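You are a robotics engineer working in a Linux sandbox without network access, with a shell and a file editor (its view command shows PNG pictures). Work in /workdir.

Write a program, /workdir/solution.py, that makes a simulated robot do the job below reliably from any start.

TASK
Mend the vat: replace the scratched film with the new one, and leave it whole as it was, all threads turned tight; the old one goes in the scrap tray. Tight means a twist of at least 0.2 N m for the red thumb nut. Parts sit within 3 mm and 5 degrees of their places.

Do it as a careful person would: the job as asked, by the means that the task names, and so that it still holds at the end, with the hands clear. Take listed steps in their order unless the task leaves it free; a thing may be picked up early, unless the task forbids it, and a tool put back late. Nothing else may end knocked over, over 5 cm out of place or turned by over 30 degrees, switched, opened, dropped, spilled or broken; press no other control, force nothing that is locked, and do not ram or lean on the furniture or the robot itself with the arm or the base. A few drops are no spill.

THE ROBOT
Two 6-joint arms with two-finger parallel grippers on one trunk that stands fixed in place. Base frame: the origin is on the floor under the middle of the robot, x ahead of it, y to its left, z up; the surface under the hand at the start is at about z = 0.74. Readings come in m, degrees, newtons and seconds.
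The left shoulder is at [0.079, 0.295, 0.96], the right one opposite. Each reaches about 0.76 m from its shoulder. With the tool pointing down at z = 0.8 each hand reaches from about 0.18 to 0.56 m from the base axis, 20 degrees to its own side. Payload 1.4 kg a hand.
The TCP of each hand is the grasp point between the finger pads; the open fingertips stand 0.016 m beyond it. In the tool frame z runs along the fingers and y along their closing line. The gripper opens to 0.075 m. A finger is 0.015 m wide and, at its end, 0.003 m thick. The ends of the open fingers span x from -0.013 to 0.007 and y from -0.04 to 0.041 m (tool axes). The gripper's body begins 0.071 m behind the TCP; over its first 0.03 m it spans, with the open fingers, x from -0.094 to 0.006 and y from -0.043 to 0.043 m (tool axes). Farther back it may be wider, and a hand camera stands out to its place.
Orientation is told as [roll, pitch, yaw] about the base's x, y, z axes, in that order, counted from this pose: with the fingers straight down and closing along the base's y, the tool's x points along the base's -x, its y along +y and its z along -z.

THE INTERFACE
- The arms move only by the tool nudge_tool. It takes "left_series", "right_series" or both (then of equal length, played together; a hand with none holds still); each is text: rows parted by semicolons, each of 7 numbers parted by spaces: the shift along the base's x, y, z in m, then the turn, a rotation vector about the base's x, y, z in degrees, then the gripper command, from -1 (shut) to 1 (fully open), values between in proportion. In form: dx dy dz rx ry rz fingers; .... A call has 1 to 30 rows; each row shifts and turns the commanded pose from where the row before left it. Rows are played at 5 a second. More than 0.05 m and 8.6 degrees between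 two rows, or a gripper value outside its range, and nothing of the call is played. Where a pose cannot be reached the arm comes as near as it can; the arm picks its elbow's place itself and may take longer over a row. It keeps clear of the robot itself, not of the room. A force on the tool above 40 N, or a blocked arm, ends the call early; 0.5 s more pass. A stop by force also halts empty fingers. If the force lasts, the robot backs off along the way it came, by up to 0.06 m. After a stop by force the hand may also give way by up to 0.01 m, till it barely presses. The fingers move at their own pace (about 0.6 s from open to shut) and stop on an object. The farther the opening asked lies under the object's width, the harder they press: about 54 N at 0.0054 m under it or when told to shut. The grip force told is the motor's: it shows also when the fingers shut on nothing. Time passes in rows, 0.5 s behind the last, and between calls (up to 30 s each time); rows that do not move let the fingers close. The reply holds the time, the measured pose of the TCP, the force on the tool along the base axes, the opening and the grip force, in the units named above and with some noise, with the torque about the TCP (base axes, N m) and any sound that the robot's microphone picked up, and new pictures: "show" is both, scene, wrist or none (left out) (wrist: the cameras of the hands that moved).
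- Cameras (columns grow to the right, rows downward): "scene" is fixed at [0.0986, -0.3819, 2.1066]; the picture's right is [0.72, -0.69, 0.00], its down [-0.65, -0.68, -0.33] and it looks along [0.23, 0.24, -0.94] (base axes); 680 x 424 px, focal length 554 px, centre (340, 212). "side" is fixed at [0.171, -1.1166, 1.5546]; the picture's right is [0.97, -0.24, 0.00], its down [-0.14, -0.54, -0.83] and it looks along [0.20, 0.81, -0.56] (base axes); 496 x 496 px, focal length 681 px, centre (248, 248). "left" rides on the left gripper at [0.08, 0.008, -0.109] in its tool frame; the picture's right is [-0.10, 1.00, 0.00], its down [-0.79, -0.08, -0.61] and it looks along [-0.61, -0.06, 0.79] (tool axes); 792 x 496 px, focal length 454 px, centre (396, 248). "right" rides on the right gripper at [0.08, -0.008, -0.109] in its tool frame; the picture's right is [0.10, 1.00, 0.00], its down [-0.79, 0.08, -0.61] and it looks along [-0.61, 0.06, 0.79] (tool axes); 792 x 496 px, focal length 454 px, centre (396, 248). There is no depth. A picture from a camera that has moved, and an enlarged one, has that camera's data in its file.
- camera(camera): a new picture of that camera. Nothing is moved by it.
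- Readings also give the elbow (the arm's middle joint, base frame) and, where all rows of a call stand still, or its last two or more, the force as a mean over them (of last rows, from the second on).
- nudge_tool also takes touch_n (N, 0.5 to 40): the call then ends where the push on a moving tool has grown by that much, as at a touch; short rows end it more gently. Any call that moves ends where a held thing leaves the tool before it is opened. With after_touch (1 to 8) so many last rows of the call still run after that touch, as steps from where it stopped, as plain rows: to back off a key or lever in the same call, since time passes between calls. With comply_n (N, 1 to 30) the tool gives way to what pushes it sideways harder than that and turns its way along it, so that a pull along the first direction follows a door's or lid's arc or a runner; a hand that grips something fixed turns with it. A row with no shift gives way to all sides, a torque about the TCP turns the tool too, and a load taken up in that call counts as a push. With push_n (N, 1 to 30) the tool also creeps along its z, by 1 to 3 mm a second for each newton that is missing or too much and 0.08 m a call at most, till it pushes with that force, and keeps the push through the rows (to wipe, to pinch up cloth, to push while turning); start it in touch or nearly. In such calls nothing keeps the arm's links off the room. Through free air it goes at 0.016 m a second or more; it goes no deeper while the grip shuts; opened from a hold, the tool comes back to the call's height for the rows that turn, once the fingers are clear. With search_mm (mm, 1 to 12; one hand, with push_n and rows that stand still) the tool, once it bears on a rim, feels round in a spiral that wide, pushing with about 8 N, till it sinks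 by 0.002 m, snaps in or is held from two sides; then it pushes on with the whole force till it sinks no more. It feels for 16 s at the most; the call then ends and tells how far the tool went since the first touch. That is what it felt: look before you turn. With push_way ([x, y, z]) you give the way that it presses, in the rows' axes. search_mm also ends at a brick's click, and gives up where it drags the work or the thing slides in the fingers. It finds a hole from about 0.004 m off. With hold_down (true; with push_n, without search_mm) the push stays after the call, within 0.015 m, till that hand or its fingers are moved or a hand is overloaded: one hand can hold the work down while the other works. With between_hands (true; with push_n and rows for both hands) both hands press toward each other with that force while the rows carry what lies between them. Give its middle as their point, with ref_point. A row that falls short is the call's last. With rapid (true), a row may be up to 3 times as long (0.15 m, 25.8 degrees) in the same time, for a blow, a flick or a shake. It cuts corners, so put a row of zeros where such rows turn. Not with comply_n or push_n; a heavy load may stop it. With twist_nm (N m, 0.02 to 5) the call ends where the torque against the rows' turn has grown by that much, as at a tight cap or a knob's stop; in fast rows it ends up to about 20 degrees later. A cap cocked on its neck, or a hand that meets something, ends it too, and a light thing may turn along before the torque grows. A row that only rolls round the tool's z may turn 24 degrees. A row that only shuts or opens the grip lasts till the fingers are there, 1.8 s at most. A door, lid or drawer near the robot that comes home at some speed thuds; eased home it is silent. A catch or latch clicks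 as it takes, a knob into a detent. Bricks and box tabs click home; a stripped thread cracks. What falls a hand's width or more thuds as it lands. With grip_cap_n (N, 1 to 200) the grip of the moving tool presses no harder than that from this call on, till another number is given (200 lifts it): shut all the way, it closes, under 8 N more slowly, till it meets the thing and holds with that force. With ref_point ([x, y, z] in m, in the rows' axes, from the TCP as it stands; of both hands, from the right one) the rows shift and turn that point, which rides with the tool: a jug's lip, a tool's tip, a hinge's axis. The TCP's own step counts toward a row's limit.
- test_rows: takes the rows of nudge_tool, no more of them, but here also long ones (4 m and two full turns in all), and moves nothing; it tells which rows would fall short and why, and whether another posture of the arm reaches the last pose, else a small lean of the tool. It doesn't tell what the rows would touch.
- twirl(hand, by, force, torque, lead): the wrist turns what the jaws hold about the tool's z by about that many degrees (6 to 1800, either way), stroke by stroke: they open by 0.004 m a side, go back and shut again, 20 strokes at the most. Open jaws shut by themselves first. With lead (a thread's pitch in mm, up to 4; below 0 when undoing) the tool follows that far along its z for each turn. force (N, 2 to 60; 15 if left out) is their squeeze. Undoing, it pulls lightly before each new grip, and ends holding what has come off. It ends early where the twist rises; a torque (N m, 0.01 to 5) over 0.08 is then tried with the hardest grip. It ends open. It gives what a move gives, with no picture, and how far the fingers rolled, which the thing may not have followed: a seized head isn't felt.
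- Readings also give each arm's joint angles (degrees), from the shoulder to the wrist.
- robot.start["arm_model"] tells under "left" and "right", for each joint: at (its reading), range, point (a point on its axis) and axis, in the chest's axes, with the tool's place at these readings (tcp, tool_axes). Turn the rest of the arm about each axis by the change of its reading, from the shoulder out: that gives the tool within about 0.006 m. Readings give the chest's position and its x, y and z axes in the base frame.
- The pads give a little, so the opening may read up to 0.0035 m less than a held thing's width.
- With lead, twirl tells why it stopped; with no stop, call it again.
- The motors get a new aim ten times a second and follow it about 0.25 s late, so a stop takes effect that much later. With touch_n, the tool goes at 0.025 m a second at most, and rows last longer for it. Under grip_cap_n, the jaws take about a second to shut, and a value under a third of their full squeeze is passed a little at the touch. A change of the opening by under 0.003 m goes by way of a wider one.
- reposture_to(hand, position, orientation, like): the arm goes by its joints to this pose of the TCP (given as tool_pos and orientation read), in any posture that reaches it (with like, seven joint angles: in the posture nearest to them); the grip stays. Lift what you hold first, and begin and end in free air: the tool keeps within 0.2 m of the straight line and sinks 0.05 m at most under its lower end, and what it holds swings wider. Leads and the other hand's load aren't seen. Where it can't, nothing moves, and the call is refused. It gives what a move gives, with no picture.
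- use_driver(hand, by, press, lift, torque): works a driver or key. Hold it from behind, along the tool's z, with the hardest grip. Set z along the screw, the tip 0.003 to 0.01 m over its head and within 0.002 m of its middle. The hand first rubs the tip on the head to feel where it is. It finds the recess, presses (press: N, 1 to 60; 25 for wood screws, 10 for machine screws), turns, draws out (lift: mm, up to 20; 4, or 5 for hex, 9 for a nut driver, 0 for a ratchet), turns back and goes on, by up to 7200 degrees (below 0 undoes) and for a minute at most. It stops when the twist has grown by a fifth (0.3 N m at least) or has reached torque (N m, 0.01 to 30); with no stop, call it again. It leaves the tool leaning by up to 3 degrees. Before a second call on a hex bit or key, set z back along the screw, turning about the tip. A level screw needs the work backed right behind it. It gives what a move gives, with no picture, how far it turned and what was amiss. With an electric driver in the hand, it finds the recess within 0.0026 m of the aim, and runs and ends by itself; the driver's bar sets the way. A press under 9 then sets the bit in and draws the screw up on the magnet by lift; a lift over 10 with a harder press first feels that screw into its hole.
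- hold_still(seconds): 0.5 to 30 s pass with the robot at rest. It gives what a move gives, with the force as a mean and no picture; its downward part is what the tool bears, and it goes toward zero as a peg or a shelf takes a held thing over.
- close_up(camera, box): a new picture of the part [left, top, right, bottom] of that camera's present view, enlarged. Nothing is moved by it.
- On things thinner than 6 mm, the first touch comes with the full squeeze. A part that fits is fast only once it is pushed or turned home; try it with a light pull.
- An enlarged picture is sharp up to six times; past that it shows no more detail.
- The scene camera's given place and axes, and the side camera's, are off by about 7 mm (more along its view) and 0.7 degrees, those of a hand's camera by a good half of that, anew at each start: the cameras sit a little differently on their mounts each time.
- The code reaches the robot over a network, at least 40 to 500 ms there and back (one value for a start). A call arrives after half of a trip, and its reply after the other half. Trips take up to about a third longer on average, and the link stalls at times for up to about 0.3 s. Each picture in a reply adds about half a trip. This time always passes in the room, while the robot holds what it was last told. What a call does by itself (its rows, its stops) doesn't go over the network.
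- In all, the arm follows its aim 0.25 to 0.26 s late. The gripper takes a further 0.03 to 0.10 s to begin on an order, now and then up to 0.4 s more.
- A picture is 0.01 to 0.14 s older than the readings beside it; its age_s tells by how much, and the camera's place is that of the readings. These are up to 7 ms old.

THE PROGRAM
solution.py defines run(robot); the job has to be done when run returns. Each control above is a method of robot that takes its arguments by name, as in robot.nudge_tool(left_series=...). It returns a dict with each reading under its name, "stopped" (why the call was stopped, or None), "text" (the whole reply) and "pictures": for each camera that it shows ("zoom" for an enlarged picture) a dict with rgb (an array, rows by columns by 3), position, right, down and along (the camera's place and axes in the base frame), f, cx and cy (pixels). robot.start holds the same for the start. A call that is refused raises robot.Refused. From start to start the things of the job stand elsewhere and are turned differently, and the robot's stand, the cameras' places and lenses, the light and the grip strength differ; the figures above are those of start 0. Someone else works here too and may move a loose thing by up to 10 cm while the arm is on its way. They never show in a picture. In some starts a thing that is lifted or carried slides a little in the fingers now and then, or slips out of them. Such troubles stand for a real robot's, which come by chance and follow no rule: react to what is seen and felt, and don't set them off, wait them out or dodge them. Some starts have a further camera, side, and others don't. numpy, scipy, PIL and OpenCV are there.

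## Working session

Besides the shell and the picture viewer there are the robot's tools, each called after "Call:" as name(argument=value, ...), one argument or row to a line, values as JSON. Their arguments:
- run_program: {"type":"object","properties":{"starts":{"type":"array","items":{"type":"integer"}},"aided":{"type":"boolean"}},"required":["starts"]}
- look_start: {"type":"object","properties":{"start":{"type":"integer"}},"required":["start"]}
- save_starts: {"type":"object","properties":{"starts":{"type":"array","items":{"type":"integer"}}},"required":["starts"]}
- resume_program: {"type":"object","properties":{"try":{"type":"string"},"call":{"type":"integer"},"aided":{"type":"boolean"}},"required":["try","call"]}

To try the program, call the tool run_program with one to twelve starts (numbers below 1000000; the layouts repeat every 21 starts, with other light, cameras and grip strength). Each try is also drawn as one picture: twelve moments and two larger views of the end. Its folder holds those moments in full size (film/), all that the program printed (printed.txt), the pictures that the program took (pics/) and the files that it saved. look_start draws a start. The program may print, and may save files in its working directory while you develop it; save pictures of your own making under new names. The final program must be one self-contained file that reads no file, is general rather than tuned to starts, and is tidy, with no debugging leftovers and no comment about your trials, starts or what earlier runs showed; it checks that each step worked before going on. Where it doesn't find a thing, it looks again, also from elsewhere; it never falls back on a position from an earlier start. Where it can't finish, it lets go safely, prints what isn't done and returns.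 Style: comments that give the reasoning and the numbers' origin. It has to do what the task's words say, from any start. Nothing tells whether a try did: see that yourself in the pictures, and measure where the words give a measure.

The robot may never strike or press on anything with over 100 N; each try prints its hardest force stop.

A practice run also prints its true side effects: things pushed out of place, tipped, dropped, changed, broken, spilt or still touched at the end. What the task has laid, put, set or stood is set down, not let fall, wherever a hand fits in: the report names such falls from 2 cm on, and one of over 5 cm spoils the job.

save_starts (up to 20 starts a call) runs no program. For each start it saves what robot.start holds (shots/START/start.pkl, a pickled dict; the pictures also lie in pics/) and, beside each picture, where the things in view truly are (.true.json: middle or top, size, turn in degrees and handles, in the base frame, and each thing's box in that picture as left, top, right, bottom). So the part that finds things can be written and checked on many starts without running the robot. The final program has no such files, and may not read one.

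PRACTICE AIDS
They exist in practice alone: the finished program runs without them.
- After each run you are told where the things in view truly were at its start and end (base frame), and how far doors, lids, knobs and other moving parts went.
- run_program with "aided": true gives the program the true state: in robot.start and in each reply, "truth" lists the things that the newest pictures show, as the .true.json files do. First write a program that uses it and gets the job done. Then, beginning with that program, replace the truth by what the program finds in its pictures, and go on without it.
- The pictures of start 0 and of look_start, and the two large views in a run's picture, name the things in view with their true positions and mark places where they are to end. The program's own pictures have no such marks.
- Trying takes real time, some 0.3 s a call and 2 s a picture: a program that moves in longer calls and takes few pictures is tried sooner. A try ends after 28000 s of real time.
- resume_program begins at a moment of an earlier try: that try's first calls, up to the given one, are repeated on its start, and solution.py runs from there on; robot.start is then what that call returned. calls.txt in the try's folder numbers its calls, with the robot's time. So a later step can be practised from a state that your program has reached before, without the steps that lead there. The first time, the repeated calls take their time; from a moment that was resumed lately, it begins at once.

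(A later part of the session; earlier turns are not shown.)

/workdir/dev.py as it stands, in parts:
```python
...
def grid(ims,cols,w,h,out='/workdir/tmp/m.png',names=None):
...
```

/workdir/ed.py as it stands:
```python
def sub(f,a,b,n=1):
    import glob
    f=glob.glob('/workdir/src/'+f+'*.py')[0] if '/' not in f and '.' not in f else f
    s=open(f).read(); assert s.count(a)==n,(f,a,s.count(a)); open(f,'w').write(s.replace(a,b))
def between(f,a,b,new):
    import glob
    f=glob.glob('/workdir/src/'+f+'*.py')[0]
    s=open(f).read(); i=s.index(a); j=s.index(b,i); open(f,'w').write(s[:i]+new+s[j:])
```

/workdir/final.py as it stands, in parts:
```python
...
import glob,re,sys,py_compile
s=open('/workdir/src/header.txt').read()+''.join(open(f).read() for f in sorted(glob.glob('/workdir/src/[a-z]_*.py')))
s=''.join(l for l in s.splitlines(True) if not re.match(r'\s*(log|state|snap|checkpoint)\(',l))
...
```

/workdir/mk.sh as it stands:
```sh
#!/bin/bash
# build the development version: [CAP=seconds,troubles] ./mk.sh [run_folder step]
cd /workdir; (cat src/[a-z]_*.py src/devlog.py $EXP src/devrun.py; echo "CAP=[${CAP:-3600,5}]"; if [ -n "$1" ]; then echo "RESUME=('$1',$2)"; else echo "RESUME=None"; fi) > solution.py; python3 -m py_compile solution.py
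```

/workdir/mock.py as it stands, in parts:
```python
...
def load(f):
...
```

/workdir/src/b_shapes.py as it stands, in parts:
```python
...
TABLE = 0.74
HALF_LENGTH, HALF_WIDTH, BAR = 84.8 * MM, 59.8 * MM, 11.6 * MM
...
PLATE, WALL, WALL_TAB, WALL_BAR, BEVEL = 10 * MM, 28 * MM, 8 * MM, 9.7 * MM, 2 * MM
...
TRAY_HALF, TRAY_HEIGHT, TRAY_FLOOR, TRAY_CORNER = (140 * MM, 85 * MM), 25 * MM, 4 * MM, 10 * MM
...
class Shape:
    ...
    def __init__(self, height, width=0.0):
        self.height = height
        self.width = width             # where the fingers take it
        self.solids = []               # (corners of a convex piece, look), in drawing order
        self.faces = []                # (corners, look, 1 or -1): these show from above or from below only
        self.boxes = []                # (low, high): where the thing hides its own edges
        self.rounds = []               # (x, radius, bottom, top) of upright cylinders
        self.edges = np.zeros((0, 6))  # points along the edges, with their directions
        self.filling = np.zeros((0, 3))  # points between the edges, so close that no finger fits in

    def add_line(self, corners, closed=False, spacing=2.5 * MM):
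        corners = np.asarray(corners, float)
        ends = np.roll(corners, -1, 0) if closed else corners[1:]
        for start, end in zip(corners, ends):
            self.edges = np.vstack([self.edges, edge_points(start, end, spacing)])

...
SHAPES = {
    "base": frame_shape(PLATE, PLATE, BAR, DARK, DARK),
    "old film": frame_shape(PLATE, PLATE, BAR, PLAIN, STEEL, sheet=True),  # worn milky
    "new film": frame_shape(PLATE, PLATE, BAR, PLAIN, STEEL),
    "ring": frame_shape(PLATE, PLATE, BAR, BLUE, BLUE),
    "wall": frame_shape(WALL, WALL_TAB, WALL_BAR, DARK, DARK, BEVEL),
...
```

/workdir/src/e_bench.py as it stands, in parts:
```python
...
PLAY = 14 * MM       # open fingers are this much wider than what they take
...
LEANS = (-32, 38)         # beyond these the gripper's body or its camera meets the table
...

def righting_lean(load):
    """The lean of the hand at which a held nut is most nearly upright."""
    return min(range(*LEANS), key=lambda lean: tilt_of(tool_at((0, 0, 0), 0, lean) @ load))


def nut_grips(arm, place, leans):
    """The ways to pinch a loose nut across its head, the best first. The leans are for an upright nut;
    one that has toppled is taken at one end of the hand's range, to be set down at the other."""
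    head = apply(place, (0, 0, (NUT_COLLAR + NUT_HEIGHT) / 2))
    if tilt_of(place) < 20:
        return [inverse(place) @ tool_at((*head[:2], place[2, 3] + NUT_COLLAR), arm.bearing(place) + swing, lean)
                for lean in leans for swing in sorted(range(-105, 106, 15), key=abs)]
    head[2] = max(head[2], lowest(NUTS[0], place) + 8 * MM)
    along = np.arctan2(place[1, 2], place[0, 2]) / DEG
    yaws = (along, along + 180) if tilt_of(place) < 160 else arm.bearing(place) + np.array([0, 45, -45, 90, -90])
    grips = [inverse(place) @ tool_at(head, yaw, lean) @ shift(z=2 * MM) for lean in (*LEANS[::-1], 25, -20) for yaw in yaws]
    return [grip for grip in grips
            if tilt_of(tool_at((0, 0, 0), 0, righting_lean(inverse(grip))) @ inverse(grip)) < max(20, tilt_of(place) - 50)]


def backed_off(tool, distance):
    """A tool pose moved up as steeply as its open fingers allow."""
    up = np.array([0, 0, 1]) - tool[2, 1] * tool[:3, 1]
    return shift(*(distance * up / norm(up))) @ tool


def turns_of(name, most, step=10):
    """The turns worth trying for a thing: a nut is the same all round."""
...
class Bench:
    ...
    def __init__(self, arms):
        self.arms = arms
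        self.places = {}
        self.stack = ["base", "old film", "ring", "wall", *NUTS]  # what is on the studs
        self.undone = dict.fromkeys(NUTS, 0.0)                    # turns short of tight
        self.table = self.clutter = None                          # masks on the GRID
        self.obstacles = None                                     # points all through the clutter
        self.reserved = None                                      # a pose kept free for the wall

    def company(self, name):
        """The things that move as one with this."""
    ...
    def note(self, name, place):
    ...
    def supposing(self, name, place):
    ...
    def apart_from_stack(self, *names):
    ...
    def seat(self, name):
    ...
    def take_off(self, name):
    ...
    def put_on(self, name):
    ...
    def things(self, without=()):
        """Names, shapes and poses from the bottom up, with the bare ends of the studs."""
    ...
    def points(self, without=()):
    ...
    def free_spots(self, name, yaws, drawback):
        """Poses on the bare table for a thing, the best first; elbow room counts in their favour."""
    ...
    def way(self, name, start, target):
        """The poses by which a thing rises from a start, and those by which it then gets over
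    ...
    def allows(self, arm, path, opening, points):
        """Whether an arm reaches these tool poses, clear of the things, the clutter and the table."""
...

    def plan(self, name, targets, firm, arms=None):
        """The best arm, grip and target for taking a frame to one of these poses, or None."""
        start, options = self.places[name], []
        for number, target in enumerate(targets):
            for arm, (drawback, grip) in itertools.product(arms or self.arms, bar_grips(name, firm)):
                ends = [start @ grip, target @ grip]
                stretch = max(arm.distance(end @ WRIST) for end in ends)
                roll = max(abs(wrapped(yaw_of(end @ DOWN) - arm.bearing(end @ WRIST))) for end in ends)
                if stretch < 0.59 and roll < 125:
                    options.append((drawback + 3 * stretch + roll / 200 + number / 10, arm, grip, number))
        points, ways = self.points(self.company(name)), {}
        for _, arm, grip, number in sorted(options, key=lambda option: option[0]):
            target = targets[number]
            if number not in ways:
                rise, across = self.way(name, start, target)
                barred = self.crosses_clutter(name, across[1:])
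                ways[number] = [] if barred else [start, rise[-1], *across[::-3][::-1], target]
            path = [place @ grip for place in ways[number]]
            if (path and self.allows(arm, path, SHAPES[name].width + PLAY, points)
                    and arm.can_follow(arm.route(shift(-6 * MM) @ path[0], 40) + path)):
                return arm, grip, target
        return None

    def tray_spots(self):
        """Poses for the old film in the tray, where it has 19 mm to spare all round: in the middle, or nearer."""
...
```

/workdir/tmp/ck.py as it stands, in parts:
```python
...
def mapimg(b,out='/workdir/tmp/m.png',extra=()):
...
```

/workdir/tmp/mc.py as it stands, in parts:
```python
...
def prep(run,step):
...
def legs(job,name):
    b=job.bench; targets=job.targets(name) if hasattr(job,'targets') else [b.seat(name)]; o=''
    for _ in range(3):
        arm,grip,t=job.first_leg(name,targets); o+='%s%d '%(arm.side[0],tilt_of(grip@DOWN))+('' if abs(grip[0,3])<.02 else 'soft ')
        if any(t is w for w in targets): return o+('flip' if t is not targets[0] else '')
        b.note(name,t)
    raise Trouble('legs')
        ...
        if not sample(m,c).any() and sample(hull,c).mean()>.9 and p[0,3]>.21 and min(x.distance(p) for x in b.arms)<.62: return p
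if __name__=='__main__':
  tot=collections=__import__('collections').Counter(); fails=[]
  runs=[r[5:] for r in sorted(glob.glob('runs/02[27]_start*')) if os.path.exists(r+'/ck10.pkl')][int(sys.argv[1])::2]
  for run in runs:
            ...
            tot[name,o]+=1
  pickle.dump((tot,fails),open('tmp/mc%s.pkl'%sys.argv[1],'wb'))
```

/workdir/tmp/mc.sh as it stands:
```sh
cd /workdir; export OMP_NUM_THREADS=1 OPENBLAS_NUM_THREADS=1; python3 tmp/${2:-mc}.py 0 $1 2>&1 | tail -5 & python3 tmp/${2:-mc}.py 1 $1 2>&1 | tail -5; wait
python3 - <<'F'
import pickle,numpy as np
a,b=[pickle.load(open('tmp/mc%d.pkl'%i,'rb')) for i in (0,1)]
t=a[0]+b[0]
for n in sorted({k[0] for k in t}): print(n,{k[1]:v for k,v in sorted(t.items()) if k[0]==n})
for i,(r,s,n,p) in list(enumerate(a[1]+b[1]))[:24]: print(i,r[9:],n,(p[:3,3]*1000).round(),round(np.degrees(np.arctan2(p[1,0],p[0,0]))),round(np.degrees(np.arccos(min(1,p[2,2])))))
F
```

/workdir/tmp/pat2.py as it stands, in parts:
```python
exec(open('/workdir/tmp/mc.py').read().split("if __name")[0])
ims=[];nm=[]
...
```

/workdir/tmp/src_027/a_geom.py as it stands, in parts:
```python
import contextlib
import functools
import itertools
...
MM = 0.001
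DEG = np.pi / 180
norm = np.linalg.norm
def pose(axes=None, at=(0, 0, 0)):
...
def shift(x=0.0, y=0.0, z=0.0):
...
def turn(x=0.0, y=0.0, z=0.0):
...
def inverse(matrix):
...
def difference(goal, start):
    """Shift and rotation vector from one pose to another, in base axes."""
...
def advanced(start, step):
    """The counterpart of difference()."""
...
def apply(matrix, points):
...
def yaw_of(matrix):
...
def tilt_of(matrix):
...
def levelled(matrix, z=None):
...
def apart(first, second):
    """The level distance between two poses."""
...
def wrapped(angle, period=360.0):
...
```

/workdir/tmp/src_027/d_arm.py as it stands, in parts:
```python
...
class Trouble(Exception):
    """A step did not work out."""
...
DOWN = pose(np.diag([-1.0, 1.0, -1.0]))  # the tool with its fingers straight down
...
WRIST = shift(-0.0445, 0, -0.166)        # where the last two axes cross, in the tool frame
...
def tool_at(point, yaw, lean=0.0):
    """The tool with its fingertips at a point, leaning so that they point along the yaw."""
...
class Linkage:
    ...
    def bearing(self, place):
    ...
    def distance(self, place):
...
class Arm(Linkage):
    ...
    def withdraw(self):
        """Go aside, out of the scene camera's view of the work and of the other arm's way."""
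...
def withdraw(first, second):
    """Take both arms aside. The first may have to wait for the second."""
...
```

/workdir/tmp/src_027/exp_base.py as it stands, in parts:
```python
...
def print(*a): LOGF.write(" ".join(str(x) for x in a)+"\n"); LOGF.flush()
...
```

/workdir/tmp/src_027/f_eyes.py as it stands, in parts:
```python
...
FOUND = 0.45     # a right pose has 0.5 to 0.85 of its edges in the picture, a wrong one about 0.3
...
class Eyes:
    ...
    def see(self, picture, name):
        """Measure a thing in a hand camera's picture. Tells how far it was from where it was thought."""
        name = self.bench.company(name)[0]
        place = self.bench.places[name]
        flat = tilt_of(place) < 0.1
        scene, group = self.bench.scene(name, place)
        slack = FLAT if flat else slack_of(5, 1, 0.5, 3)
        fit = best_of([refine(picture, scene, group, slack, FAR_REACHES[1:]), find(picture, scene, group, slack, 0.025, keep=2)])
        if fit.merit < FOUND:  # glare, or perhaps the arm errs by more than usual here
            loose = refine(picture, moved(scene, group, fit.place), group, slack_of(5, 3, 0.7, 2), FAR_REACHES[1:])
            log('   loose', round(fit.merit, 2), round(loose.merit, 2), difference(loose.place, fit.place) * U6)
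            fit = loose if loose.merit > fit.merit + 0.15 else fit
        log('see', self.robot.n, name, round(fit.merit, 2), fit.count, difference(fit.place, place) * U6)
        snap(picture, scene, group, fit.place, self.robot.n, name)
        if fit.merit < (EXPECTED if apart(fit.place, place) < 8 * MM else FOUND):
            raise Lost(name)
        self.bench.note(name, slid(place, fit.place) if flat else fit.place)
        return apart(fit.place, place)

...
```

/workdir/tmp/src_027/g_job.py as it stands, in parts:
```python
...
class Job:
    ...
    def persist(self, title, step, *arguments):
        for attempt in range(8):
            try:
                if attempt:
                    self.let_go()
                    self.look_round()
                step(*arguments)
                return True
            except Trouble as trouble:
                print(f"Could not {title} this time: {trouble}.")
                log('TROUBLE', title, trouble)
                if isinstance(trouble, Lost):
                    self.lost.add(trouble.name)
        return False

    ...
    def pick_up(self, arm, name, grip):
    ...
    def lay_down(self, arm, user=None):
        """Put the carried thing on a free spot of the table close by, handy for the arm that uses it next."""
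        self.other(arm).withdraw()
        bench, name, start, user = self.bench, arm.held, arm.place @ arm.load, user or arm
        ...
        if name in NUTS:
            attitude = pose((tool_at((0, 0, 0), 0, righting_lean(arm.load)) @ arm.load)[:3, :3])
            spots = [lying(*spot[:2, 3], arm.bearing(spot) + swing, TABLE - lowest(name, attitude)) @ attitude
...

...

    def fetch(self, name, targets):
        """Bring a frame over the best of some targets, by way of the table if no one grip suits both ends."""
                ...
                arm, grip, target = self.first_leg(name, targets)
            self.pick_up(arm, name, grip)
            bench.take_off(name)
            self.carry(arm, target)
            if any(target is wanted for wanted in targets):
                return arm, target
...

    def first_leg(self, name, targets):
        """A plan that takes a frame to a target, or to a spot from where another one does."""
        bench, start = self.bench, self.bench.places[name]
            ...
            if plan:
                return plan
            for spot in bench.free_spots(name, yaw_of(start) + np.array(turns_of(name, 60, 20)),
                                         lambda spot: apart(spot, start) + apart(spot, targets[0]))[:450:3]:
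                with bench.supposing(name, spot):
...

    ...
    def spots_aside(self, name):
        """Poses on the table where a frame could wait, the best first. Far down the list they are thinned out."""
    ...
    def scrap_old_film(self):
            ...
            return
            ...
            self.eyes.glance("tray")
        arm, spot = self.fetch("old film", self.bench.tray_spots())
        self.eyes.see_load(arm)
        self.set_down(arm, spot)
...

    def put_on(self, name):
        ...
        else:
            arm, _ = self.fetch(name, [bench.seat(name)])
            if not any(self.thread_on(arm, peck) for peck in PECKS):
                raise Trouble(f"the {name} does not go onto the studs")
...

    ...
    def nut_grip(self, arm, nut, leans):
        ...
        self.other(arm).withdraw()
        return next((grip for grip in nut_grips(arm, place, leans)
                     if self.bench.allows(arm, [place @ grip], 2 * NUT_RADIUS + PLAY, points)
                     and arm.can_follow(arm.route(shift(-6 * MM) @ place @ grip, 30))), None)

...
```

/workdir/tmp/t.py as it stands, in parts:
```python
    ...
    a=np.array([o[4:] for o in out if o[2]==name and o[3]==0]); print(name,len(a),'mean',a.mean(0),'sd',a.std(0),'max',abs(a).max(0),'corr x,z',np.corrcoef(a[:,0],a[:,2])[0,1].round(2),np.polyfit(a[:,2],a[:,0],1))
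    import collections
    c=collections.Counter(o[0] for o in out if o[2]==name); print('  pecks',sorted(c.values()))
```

```bash
cd /workdir && cat > tmp/e2.py <<'E'
from ed import *
between('b_','        self.height = height\n','    def add_line','''        self.height = height
        self.width = width               # where the fingers take it
        self.solids = []                 # (corners of a convex piece, look), in drawing order
        self.faces = []                  # (corners, look, 1 or -1): these show from above or from below only
        self.boxes = []                  # (low, high): where the thing hides its own edges
        self.rounds = []                 # (x, radius, bottom, top) of upright cylinders
        self.edges = np.zeros((0, 6))    # points along the edges, with their directions
        self.filling = np.zeros((0, 3))  # points between the edges, so close that no finger fits in

''')
# 2 mishaps
sub('/workdir/src/header.txt','import contextlib\n','import collections\nimport contextlib\n')
sub('e_','''        self.reserved = None                                      # a pose kept free for the wall
''','''        self.reserved = None                                      # a pose kept free for the wall
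        self.mishaps = collections.deque(maxlen=6)                # where the hands were at the last troubles
''')
sub('e_','''    def plan(self, name, targets, firm, arms=None):''','''    def setbacks(self, *tools):
        """How often a hand has lately come to grief at or over one of these poses."""
        steps = [difference(tool, mishap) for tool in tools for mishap in self.mishaps]
        return sum(norm(step[:2]) < 0.015 and norm(step[3:]) < 10 * DEG for step in steps)

    def plan(self, name, targets, firm, arms=None):''')
sub('e_','''                    options.append((drawback + 3 * stretch + roll / 200 + number / 10, arm, grip, number))
''','''                    setbacks = self.setbacks(*ends)
                    if setbacks < 2:
                        options.append((drawback + 3 * stretch + roll / 200 + number / 10 + 2 * setbacks, arm, grip, number))
''')
sub('g_','''        for attempt in range(8):
''','''        self.bench.mishaps.clear()
        for attempt in range(10):
''')
sub('g_','''                if isinstance(trouble, Lost):
''','''                self.bench.mishaps.extend(arm.goal for arm in self.arms)
                if isinstance(trouble, Lost):
''')
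sub('g_','''        return next((grip for grip in nut_grips(arm, place, leans)
                     if self.bench.allows(''','''        grips = sorted(nut_grips(arm, place, leans), key=lambda grip: self.bench.setbacks(place @ grip))
        return next((grip for grip in grips
                     if self.bench.allows(''')
# 4 flipped seat
between('g_','    def fetch(self','            self.pick_up(arm, name, grip)\n            bench.take_off','''    def fetch(self, name, targets, last_resort=()):
        """Bring a frame over the best of some targets, by way of the table if no one grip suits both ends."""
        bench = self.bench
        for _ in range(3):
            withdraw(*self.arms)
            with bench.apart_from_stack(name):
                plan = self.first_leg(name, targets) or last_resort and self.first_leg(name, last_resort)
            if not plan:
                raise Trouble(f"no grip takes the {name} to its place")
            arm, grip, target = plan
''')
sub('g_','if any(target is wanted for wanted in targets):','if any(target is wanted for wanted in (*targets, *last_resort)):')
sub('g_','''        """A plan that takes a frame to a target, or to a spot from where another one does."""''','''        """A plan that takes a frame to a target, or to a spot from where another one does; else None."""''')
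sub('g_','''                    return plan
        raise Trouble(f"no grip takes the {name} to its place")
''','''                    return plan
        return None
''')
sub('g_','''            arm, _ = self.fetch(name, [bench.seat(name)])
''','''            seat = bench.seat(name)
            arm, target = self.fetch(name, [seat], [seat @ turn(z=180)])  # both ends of a frame are alike
            arm.load = arm.load @ inverse(target) @ seat
''')
# 5 loose pose
sub('f_','''            fit = loose if loose.merit > fit.merit + 0.15 else fit
''','''            if loose.merit > fit.merit + 0.15:
                # The hand is to go where it sees a loose thing; the vat's height is known better than that.
                fit, flat = loose, flat and (name == "base" or loose.merit < FOUND)
''')
# 6 nuts
between('e_','def righting_lean','def nut_grips','''def righted(load):
    """How a held nut is turned when the hand leans so as to bring it most nearly upright."""
    return pose(min((tool_at((0, 0, 0), 0, lean) @ load for lean in range(*LEANS)), key=tilt_of)[:3, :3])


''')
between('e_','    grips = [inverse(place) @ tool_at(head','def backed_off','''    grips = [inverse(place) @ tool_at(head, yaw, lean) @ shift(z=2 * MM) for lean in (*LEANS, 25, -20, 12, 0) for yaw in yaws]
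    return sorted(grips, key=lambda grip: round(tilt_of(righted(inverse(grip))), -1))


''')
sub('g_','attitude = pose((tool_at((0, 0, 0), 0, righting_lean(arm.load)) @ arm.load)[:3, :3])','attitude = righted(arm.load)')
sub('/workdir/tmp/mc.py','''arm,grip,t=job.first_leg(name,targets); o+=''','''flip=[targets[0]@turn(z=180)]; plan=job.first_leg(name,targets) or job.first_leg(name,flip)
        if not plan: raise Trouble('none')
        arm,grip,t=plan; o+=''')
sub('/workdir/tmp/mc.py','for w in targets)','for w in targets+flip)')
E
python3 -c "import sys;sys.path.insert(0,'.');exec(open('tmp/e2.py').read())" && time bash tmp/mc.sh 8
```

```text
Traceback (most recent call last):
  File "<string>", line 1, in <module>
    import sys;sys.path.insert(0,'.');exec(open('tmp/e2.py').read())
                                      ~~~~^^^^^^^^^^^^^^^^^^^^^^^^^^
  File "<string>", line 13, in <module>
  File "/workdir/ed.py", line 4, in sub
    s=open(f).read(); assert s.count(a)==n,(f,a,s.count(a)); open(f,'w').write(s.replace(a,b))
                             ^^^^^^^^^^^^^
AssertionError: ('/workdir/src/header.txt', 'import contextlib\n', 0)
```

```bash
cd /workdir && sed -i "s#sub('/workdir/src/header.txt'#sub('a_'#" tmp/e2.py && python3 -c "import sys;sys.path.insert(0,'.');exec(open('tmp/e2.py').read())" && sed -i 's/tot=collections=/tot=/' tmp/mc.py && time bash tmp/mc.sh 8
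```

```text
left nut {'FAIL': 2, 'direct': 137, 'indirect': 21}
new film {'1 legs': 168, '2 legs': 7, '2 legs soft': 1}
right nut {'FAIL': 1, 'direct': 118, 'indirect': 25}
ring {'1 legs': 111, '2 legs': 15, '2 legs soft': 10}
wall {'1 legs': 149, '2 legs': 5, '2 legs soft': 6}
0 72 right nut [220.  -9. 740.] 50 0
1 98 left nut [501. 293. 740.] 51 0
2 67 left nut [408. 171. 740.] -12 0
real	1m10.701s
user	2m11.036s
sys	0m2.225s
```

```bash
cd /workdir && for d in runs/02[1-7]_start*; do grep -E "TROUBLE|^inspect" $d/out.txt 2>/dev/null | grep -A1 -E "left the tool|slipped from" | grep -v '^--' | sed "s/stopped in row.*//" | tr '\n' ' ' | sed "s#^\(.\)#${d#runs/} \1#; s#\(.\)\$#\1\n#"; done | cut -c1-260 | head -30
```

```text
024_start19 TROUBLE put on the sealing ring  inspect 307 ring 0.81 377.5 [493.71 392.69 768.01] -100 0 
025_start12 TROUBLE work  TROUBLE work  TROUBLE work  
025_start15 TROUBLE take off the sealing ring  inspect 298 ring 0.85 387.5 [360.07 193.47 754.06] -121 10 
026_start14 TROUBLE work  TROUBLE work the nut is not between the fingers 
026_start19 TROUBLE take off the wall  inspect 297 wall 0.78 389.0 [435.67 121.8 770.09] -99 0 
027_start102 TROUBLE put on the sealing ring  inspect 408 ring 0.82 365.5 [531.03 36.17 740.27] -110 0 
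027_start104 TROUBLE put on the new film  inspect 386 new film 0.78 380.0 [329.13 251.26 740.79] -86 0 
027_start90 TROUBLE put on the sealing ring  inspect 437 ring 0.86 335.5 [ 509.49 -500.56 735.13] -156 2 
027_start93 TROUBLE put on the new film  inspect 355 new film 0.59 435.0 [426.46 114.2 781.66] -100 19 TROUBLE put on the wall  inspect 451 wall 0.74 365.0 [498.19 362.22 740.57] -95 0 TROUBLE put on the wall  inspect 495 wall 0.71 334.0 [416.65 240.48 757.81]
027_start94 TROUBLE put on the new film  inspect 370 new film 0.83 390.5 [306.14 238.29 740.84] -43 0 
```

```bash
cd /workdir && cat > tmp/mcd.py <<'E'
exec(open('/workdir/tmp/mc.py').read().split("if __name__")[0])
from scipy.optimize import linprog
def height(b,name,P):
    H=np.full(len(P),TABLE)
    for o,sh,p in b.things([name]):
        q=apply(inverse(levelled(p)),P)[:,:2]
        if o=='tray':
            ins=(abs(q)<TRAY_HALF).all(1); rim=ins&~(abs(q)<np.subtract(TRAY_HALF,.005)).all(1)
            H=np.maximum(H,TABLE+.004*ins+.021*rim); continue
        for lo,hi in sh.boxes: H=np.maximum(H,np.where(((q>lo[:2])&(q<hi[:2])).all(1),p[2,3]+hi[2],0))
        for x,r,_,top in sh.rounds: H=np.maximum(H,np.where(np.hypot(q[:,0]-x,q[:,1])<r+.001,p[2,3]+top,0))
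    return H
def rest(b,name,p):
    sh=SHAPES[name]; own=np.vstack([sh.edges[:,:3],sh.filling-(0,0,.008)])
    if 'film' in name: own=np.vstack([own,[(x,y,0) for x in np.arange(-.08,.08,.005) for y in np.arange(-.055,.055,.005)]])
    p=levelled(p); q=p
    for _ in range(3):
        H=height(b,name,apply(q,own))-TABLE-own[:,2]
        z,a,c=linprog([1,0,0],-np.c_[np.ones(len(own)),own[:,:2]],-H,bounds=[(0,None),(-.6,.6),(-.6,.6)]).x
        q=p@shift(z=z)@turn(x=np.degrees(np.arcsin(c)),y=-np.degrees(np.arcsin(a)))
    return q
def targets(job,step,name):
    b=job.bench
    if step>=10: return [b.seat(name)]
    if step==9: return b.tray_spots()
    s=job.spots_aside(name)
    if name=='ring': s.append(levelled(b.places['wall'],TABLE+WALL))
    return s
if __name__=='__main__':
  tot=collections.Counter(); fails=[]
  runs=[r[5:] for r in sorted(glob.glob('runs/02[27]_start*')) if os.path.exists(r+'/ck10.pkl')][int(sys.argv[1])::2]
  for run in runs:
    rng=np.random.default_rng(int(run[9:])+int(os.environ.get('SEED',0)))
    for step,name in ((7,'wall'),(8,'ring'),(9,'old film'),(10,'new film'),(11,'ring'),(12,'wall')):
        if not os.path.exists('runs/%s/ck%02d.pkl'%(run,step)) or name not in os.environ.get('ONLY',name): continue
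        job=prep(run,step); b=job.bench; b.take_off(name); P0=dict(b.places); job.targets=lambda n:targets(job,step,n)
        plan=job.first_leg(name,job.targets(name))
        if not plan: print('no plan',run,step); continue
        for i in range(int(sys.argv[2])):
            b.places=dict(P0); s=P0[name]
            p=shift(*rng.normal(0,.015,2))@advanced(s,difference(plan[2],s)*rng.uniform(0.1,1))@turn(z=rng.normal(0,8))
            p=rest(b,name,p); b.note(name,p)
            try: o=legs(job,name); o='%d legs'%sum(x[0] in 'lr' for x in o.split())+' soft'*('soft' in o)
            except (Trouble,IndexError): o='FAIL'; fails.append((run,step,name,p))
            tot['%02d '%step+name,o]+=1
  pickle.dump((tot,fails),open('tmp/mc%s.pkl'%sys.argv[1],'wb'))
E
time timeout 550 bash tmp/mc.sh 4 mcd
```

```text
07 wall {'1 legs': 79, '2 legs soft': 8, 'FAIL': 1}
08 ring {'1 legs': 76, '1 legs soft': 2, '2 legs soft': 9, 'FAIL': 1}
09 old film {'1 legs': 64, '1 legs soft': 19, '2 legs soft': 2, 'FAIL': 3}
10 new film {'1 legs': 85, '2 legs soft': 3}
11 ring {'1 legs': 69, '2 legs soft': 14, 'FAIL': 1}
12 wall {'1 legs': 69, '2 legs soft': 10, 'FAIL': 1}
0 66 ring [513.  74. 804.] -105 37
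1 52 old film [583. -72. 764.] -79 17
2 52 old film [533. -24. 757.] -81 8
3 67 ring [578. 283. 768.] -94 0
4 79 wall [461.  53. 787.] -113 37
5 94 wall [503.  67. 774.] -87 34
6 94 old film [584. -53. 771.] -71 22
real	4m39.916s
user	8m45.642s
sys	0m2.332s
```

```bash
cd /workdir && cat > tmp/mcv.py <<'E'
exec(open('/workdir/tmp/mcd.py').read().split("if __name__=='__main__':\n  tot")[0])
F=sum((pickle.load(open('tmp/mc%d.pkl'%i,'rb'))[1] for i in (0,1)),[])
ims=[];nm=[]
for run,step,name,p in F[:8]:
    job=prep(run,step); b=job.bench; b.take_off(name); b.note(name,p)
    mapimg(b); ims.append(cv2.imread('tmp/m.png')[80:620]); nm.append('%s %d %s t%d'%(run[9:],step,name,tilt_of(p)))
grid(ims,2,650,360,names=nm)
E
python3 tmp/mcv.py 2>&1 | head
```

```text
(no output)
```

View /workdir/tmp/m.png

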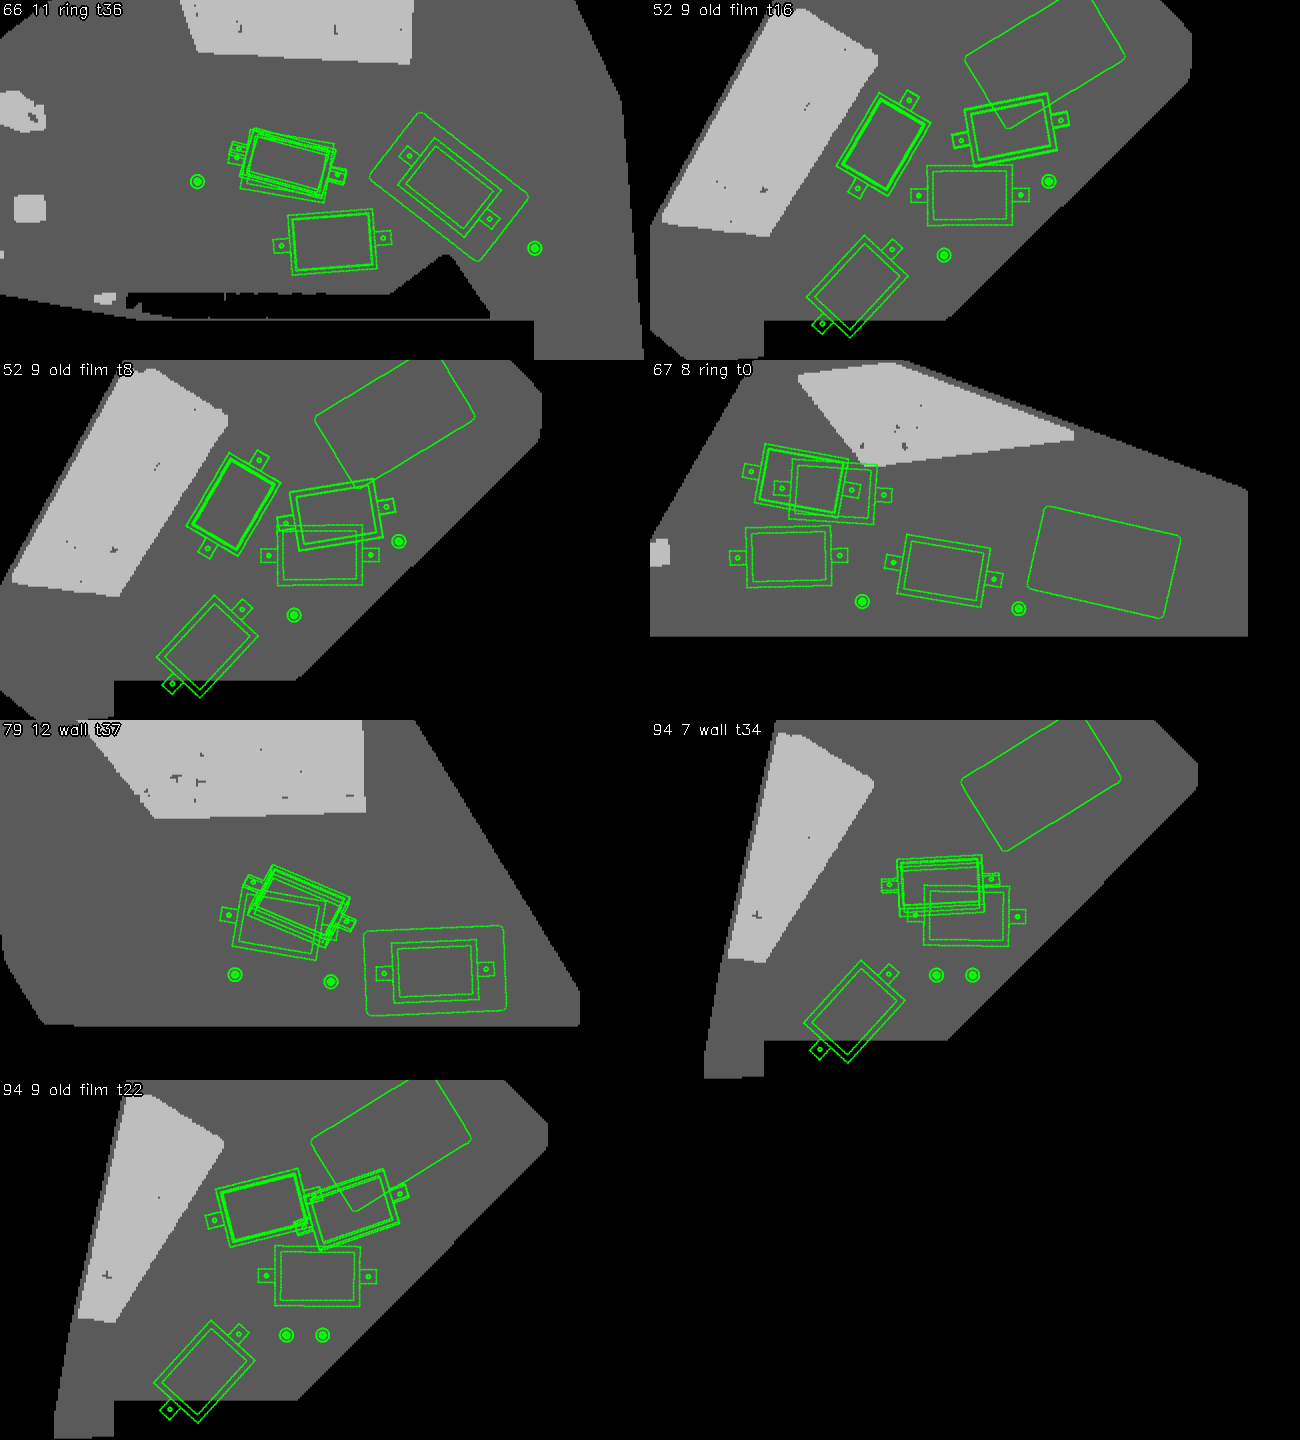

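```bash
cd /workdir && cat > tmp/mcw.py <<'E'
exec(open('/workdir/tmp/mcd.py').read().split("if __name__=='__main__':\n  tot")[0])
F=sum((pickle.load(open('tmp/mc%d.pkl'%i,'rb'))[1] for i in (0,1)),[])
pickle.dump(F,open('tmp/fails_drop.pkl','wb'))
def more(name,firm):
    shape = SHAPES[name]; depth = 15 * MM if name == "wall" else 6.5 * MM
    for side, flip in itertools.product((1, -1), (1, -1)):
        for tag,spot,yaw in [('L%+d'%(x*1000),(x, side * (HALF_WIDTH - shape.width / 2)), 90 - 90 * flip) for x in (0,.04,-.04)]+[('S%+d'%(y*1000),(side * (HALF_LENGTH - shape.width / 2), y*flip), 90 * flip) for y in (-.03,)]:
            for lean in (-15,0,15,25,37):
                yield '%s s%+d f%+d l%d'%(tag,side,flip,lean), tool_at((*spot, shape.height - depth + 4 * MM * np.sin(lean * DEG)), yaw, lean)
for run,step,name,p in F[:8]:
    job=prep(run,step); b=job.bench; b.take_off(name); b.note(name,p); T=targets(job,step,name); pts=b.points([name])
    ok=[a.side[0]+':'+t for a in job.arms for t,g in more(name,0) if b.allows(a,[p@g],SHAPES[name].width+PLAY,pts)]
    print(run,step,name,len(ok),ok[:14])
    S=b.free_spots(name, yaw_of(p) + np.array(turns_of(name, 100, 20)), lambda spot: apart(spot, p) + apart(spot, T[0]))
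    t0=time.time(); on=0; r=None
    for i,spot in list(enumerate(S))[::7][:500]:
        with b.supposing(name,spot): o=b.plan(name,T,False)
        on+=bool(o)
        if o and b.plan(name,[spot],False): r=(i,spot[:2,3],yaw_of(spot)-yaw_of(p)); break
    print('   spots',len(S),'onward',on,r,round(time.time()-t0))
E
timeout 500 python3 tmp/mcw.py 2>&1 | cut -c1-420 | head -30
```

```text
022_start66 11 ring 1 ['l:S-30 s-1 f+1 l37']
   spots 2330 onward 280 None 34
022_start52 9 old film 33 ['l:L+0 s-1 f+1 l37', 'l:L-40 s-1 f+1 l25', 'l:S-30 s-1 f+1 l25', 'r:S-30 s+1 f+1 l0', 'r:S-30 s+1 f+1 l15', 'r:S-30 s+1 f+1 l25', 'r:L+0 s-1 f+1 l-15', 'r:L+0 s-1 f+1 l0', 'r:L+0 s-1 f+1 l15', 'r:L+0 s-1 f+1 l25', 'r:L+40 s-1 f+1 l-15', 'r:L+40 s-1 f+1 l0', 'r:L+40 s-1 f+1 l15', 'r:L+40 s-1 f+1 l25']
   spots 19 onward 0 None 0
022_start52 9 old film 22 ['l:L-40 s+1 f+1 l25', 'l:L-40 s+1 f+1 l37', 'l:L+0 s-1 f+1 l15', 'l:L+40 s-1 f+1 l37', 'l:L-40 s-1 f+1 l0', 'l:L-40 s-1 f+1 l15', 'l:L-40 s-1 f+1 l25', 'l:S-30 s-1 f+1 l0', 'l:S-30 s-1 f+1 l15', 'l:S-30 s-1 f+1 l25', 'r:S-30 s+1 f+1 l0', 'r:S-30 s+1 f+1 l15', 'r:S-30 s+1 f+1 l25', 'r:S-30 s-1 f+1 l15']
   spots 18 onward 0 None 0
022_start67 8 ring 35 ['l:S-30 s+1 f+1 l15', 'l:S-30 s+1 f+1 l25', 'l:S-30 s+1 f+1 l37', 'l:L+0 s-1 f+1 l-15', 'l:L+0 s-1 f+1 l0', 'l:L+0 s-1 f+1 l15', 'l:L+0 s-1 f+1 l25', 'l:L+0 s-1 f+1 l37', 'l:L+40 s-1 f+1 l-15', 'l:L+40 s-1 f+1 l0', 'l:L+40 s-1 f+1 l15', 'l:L+40 s-1 f+1 l25', 'l:L+40 s-1 f+1 l37', 'l:L-40 s-1 f+1 l-15']
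   spots 0 onward 0 None 0
022_start79 12 wall 4 ['l:S-30 s+1 f+1 l37', 'l:S-30 s-1 f+1 l37', 'r:L+0 s-1 f-1 l37', 'r:L+40 s-1 f-1 l37']
   spots 2693 onward 354 None 45
027_start94 7 wall 1 ['l:S-30 s-1 f+1 l37']
   spots 59 onward 7 None 1
027_start94 9 old film 40 ['l:L-40 s+1 f+1 l37', 'l:L+0 s-1 f+1 l37', 'l:L+40 s-1 f+1 l37', 'l:L-40 s-1 f+1 l25', 'l:L-40 s-1 f+1 l37', 'l:S-30 s-1 f+1 l15', 'l:S-30 s-1 f+1 l25', 'r:S-30 s+1 f+1 l0', 'r:S-30 s+1 f+1 l15', 'r:S-30 s+1 f+1 l25', 'r:L+0 s-1 f+1 l-15', 'r:L+0 s-1 f+1 l0', 'r:L+0 s-1 f+1 l15', 'r:L+0 s-1 f+1 l25']
   spots 0 onward 0 None 0
```

```bash
cd /workdir && cat > tmp/mcx.py <<'E'
exec(open('/workdir/tmp/mcw.py').read().split("for run,step,name,p in F")[0].replace("pickle.dump(F,open('tmp/fails_drop.pkl','wb'))","F=pickle.load(open('tmp/fails_drop.pkl','rb'))"))
TAG={}
def bar_grips(name,firm):
    for t,g in more(name,0): TAG[g.tobytes()]=t; yield 0,g
for run,step,name,p in F[:8]:
    job=prep(run,step); b=job.bench; b.take_off(name); T=targets(job,step,name)
    b.note(name,p); T=targets(job,step,name); pts=b.points([name])
    pl=b.plan(name,T,False)
    print(run,step,name,'direct',pl and (pl[0].side,TAG[pl[1].tobytes()]))
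    if pl: continue
    S=b.free_spots(name, yaw_of(p) + np.array(turns_of(name, 100, 20)), lambda spot: apart(spot, p))
    pl=S and b.plan(name,S[::25],False)
    print('   any spot',pl and (pl[0].side,TAG[pl[1].tobytes()],pl[2][:2,3],yaw_of(pl[2])-yaw_of(p)))
    for a in job.arms:
      for t,g in more(name,0):
        if tilt_of(p)>30 and b.allows(a,[p@g],SHAPES[name].width+PLAY,pts):
            e=p@g; rise,across=b.way(name,p,S[0])
            print('     ',a.side,t,'stretch',round(a.distance(e@WRIST),3),'roll',round(wrapped(yaw_of(e @ DOWN) - a.bearing(e @ WRIST))),'tooltilt',round(tilt_of(e@DOWN)),[b.allows(a,[x@g],SHAPES[name].width+PLAY,pts) for x in (rise[-1],across[len(across)//2],S[0])])
E
timeout 500 python3 tmp/mcx.py 2>&1 | cut -c1-220 | head -30
```

```text
022_start66 11 ring direct None
   any spot None
      left S-30 s-1 f+1 l37 stretch 0.52 roll 1 tooltilt 3 [False, True, True]
022_start52 9 old film direct None
   any spot None
022_start52 9 old film direct None
   any spot None
022_start67 8 ring direct None
   any spot []
022_start79 12 wall direct ('right', 'L+40 s-1 f-1 l37')
027_start94 7 wall direct None
   any spot None
      left S-30 s-1 f+1 l37 stretch 0.482 roll 21 tooltilt 3 [False, True, True]
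027_start94 9 old film direct None
   any spot []
```

```bash
cd /workdir && cat > tmp/e3.py <<'E'
from ed import *
sub('g_','''        arm, spot = self.fetch("old film", self.bench.tray_spots())
''','''        spots = self.bench.tray_spots()
        withdraw(*self.arms)
        if self.bench.stack == ["base"] and not self.first_leg("old film", spots):
            self.put_on("old film")  # it has fallen awkwardly, and from the studs there is a way
        arm, spot = self.fetch("old film", spots)
''')
E
python3 -c "import sys;sys.path.insert(0,'.');exec(open('tmp/e3.py').read())"; cat > tmp/mcy.py <<'E'
exec(open('/workdir/tmp/mcd.py').read().split("if __name__=='__main__':\n  tot")[0])
for run,step,name,p in pickle.load(open('tmp/fails_drop.pkl','rb')):
    if step!=9: continue
    job=prep(run,step); b=job.bench; b.take_off(name); b.note(name,p)
    try: print(run,legs(job,name))
    except Trouble: print(run,'fail')
E
python3 tmp/mcy.py | head; cat mk_all.sh; time ./mk_all.sh 0 10 15 6 2>&1 | cut -c1-200 | tail -30
```

```text
022_start52 r0 
022_start52 r0 
027_start94 r0 
#!/bin/bash
cd /workdir; printf "%s\n" "$@" | xargs -P2 -I{} sh -c 'timeout 280 python3 mock.py {} 2>&1 | tail -4 | cut -c1-200 | uniq -c; grep -E "MOCK [^N]" tmp/mock{}/out.txt | cut -c1-30 | sort | uniq -c | head -4'
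      1 The vat is mended.
      1 0 t 1106 cpu 77 tests 91 ['base', 'new film', 'ring', 'wall'] {'left nut': np.float64(0.0), 'right nut': np.float64(0.0)} home [-34.  14.   0.] tray 1
      1 MOCK OFFAXIS 0.004168468855151
      1 The vat is mended.
      1 10 t 1100 cpu 78 tests 99 ['base', 'new film', 'ring', 'wall'] {'left nut': np.float64(0.00012059327351047324), 'right nut': np.float64(0.0)} home [-7. 11.  0.] tray 4
      1 MOCK OFFAXIS 0.004413647735134
      1 The vat is mended.
      1 15 t 1096 cpu 74 tests 91 ['base', 'new film', 'ring', 'wall'] {'left nut': np.float64(0.0), 'right nut': np.float64(0.0)} home [0. 0. 0.] tray 2
      1 MOCK OFFAXIS 0.004901775647130
      1 The vat is mended.
      1 6 t 1104 cpu 90 tests 91 ['base', 'new film', 'ring', 'wall'] {'left nut': np.float64(0.0), 'right nut': np.float64(0.0)} home [-15.   4.   0.] tray 1
real	2m49.139s
user	5m16.967s
sys	0m1.315s
```

```bash
cd /workdir && CAP=6000,25 ./mk.sh && grep -c "truth" solution.py; tail -3 solution.py
```

```text
1
    except Exception: log(traceback.format_exc()); print('CRASH')
CAP=[6000,25]
RESUME=None
```

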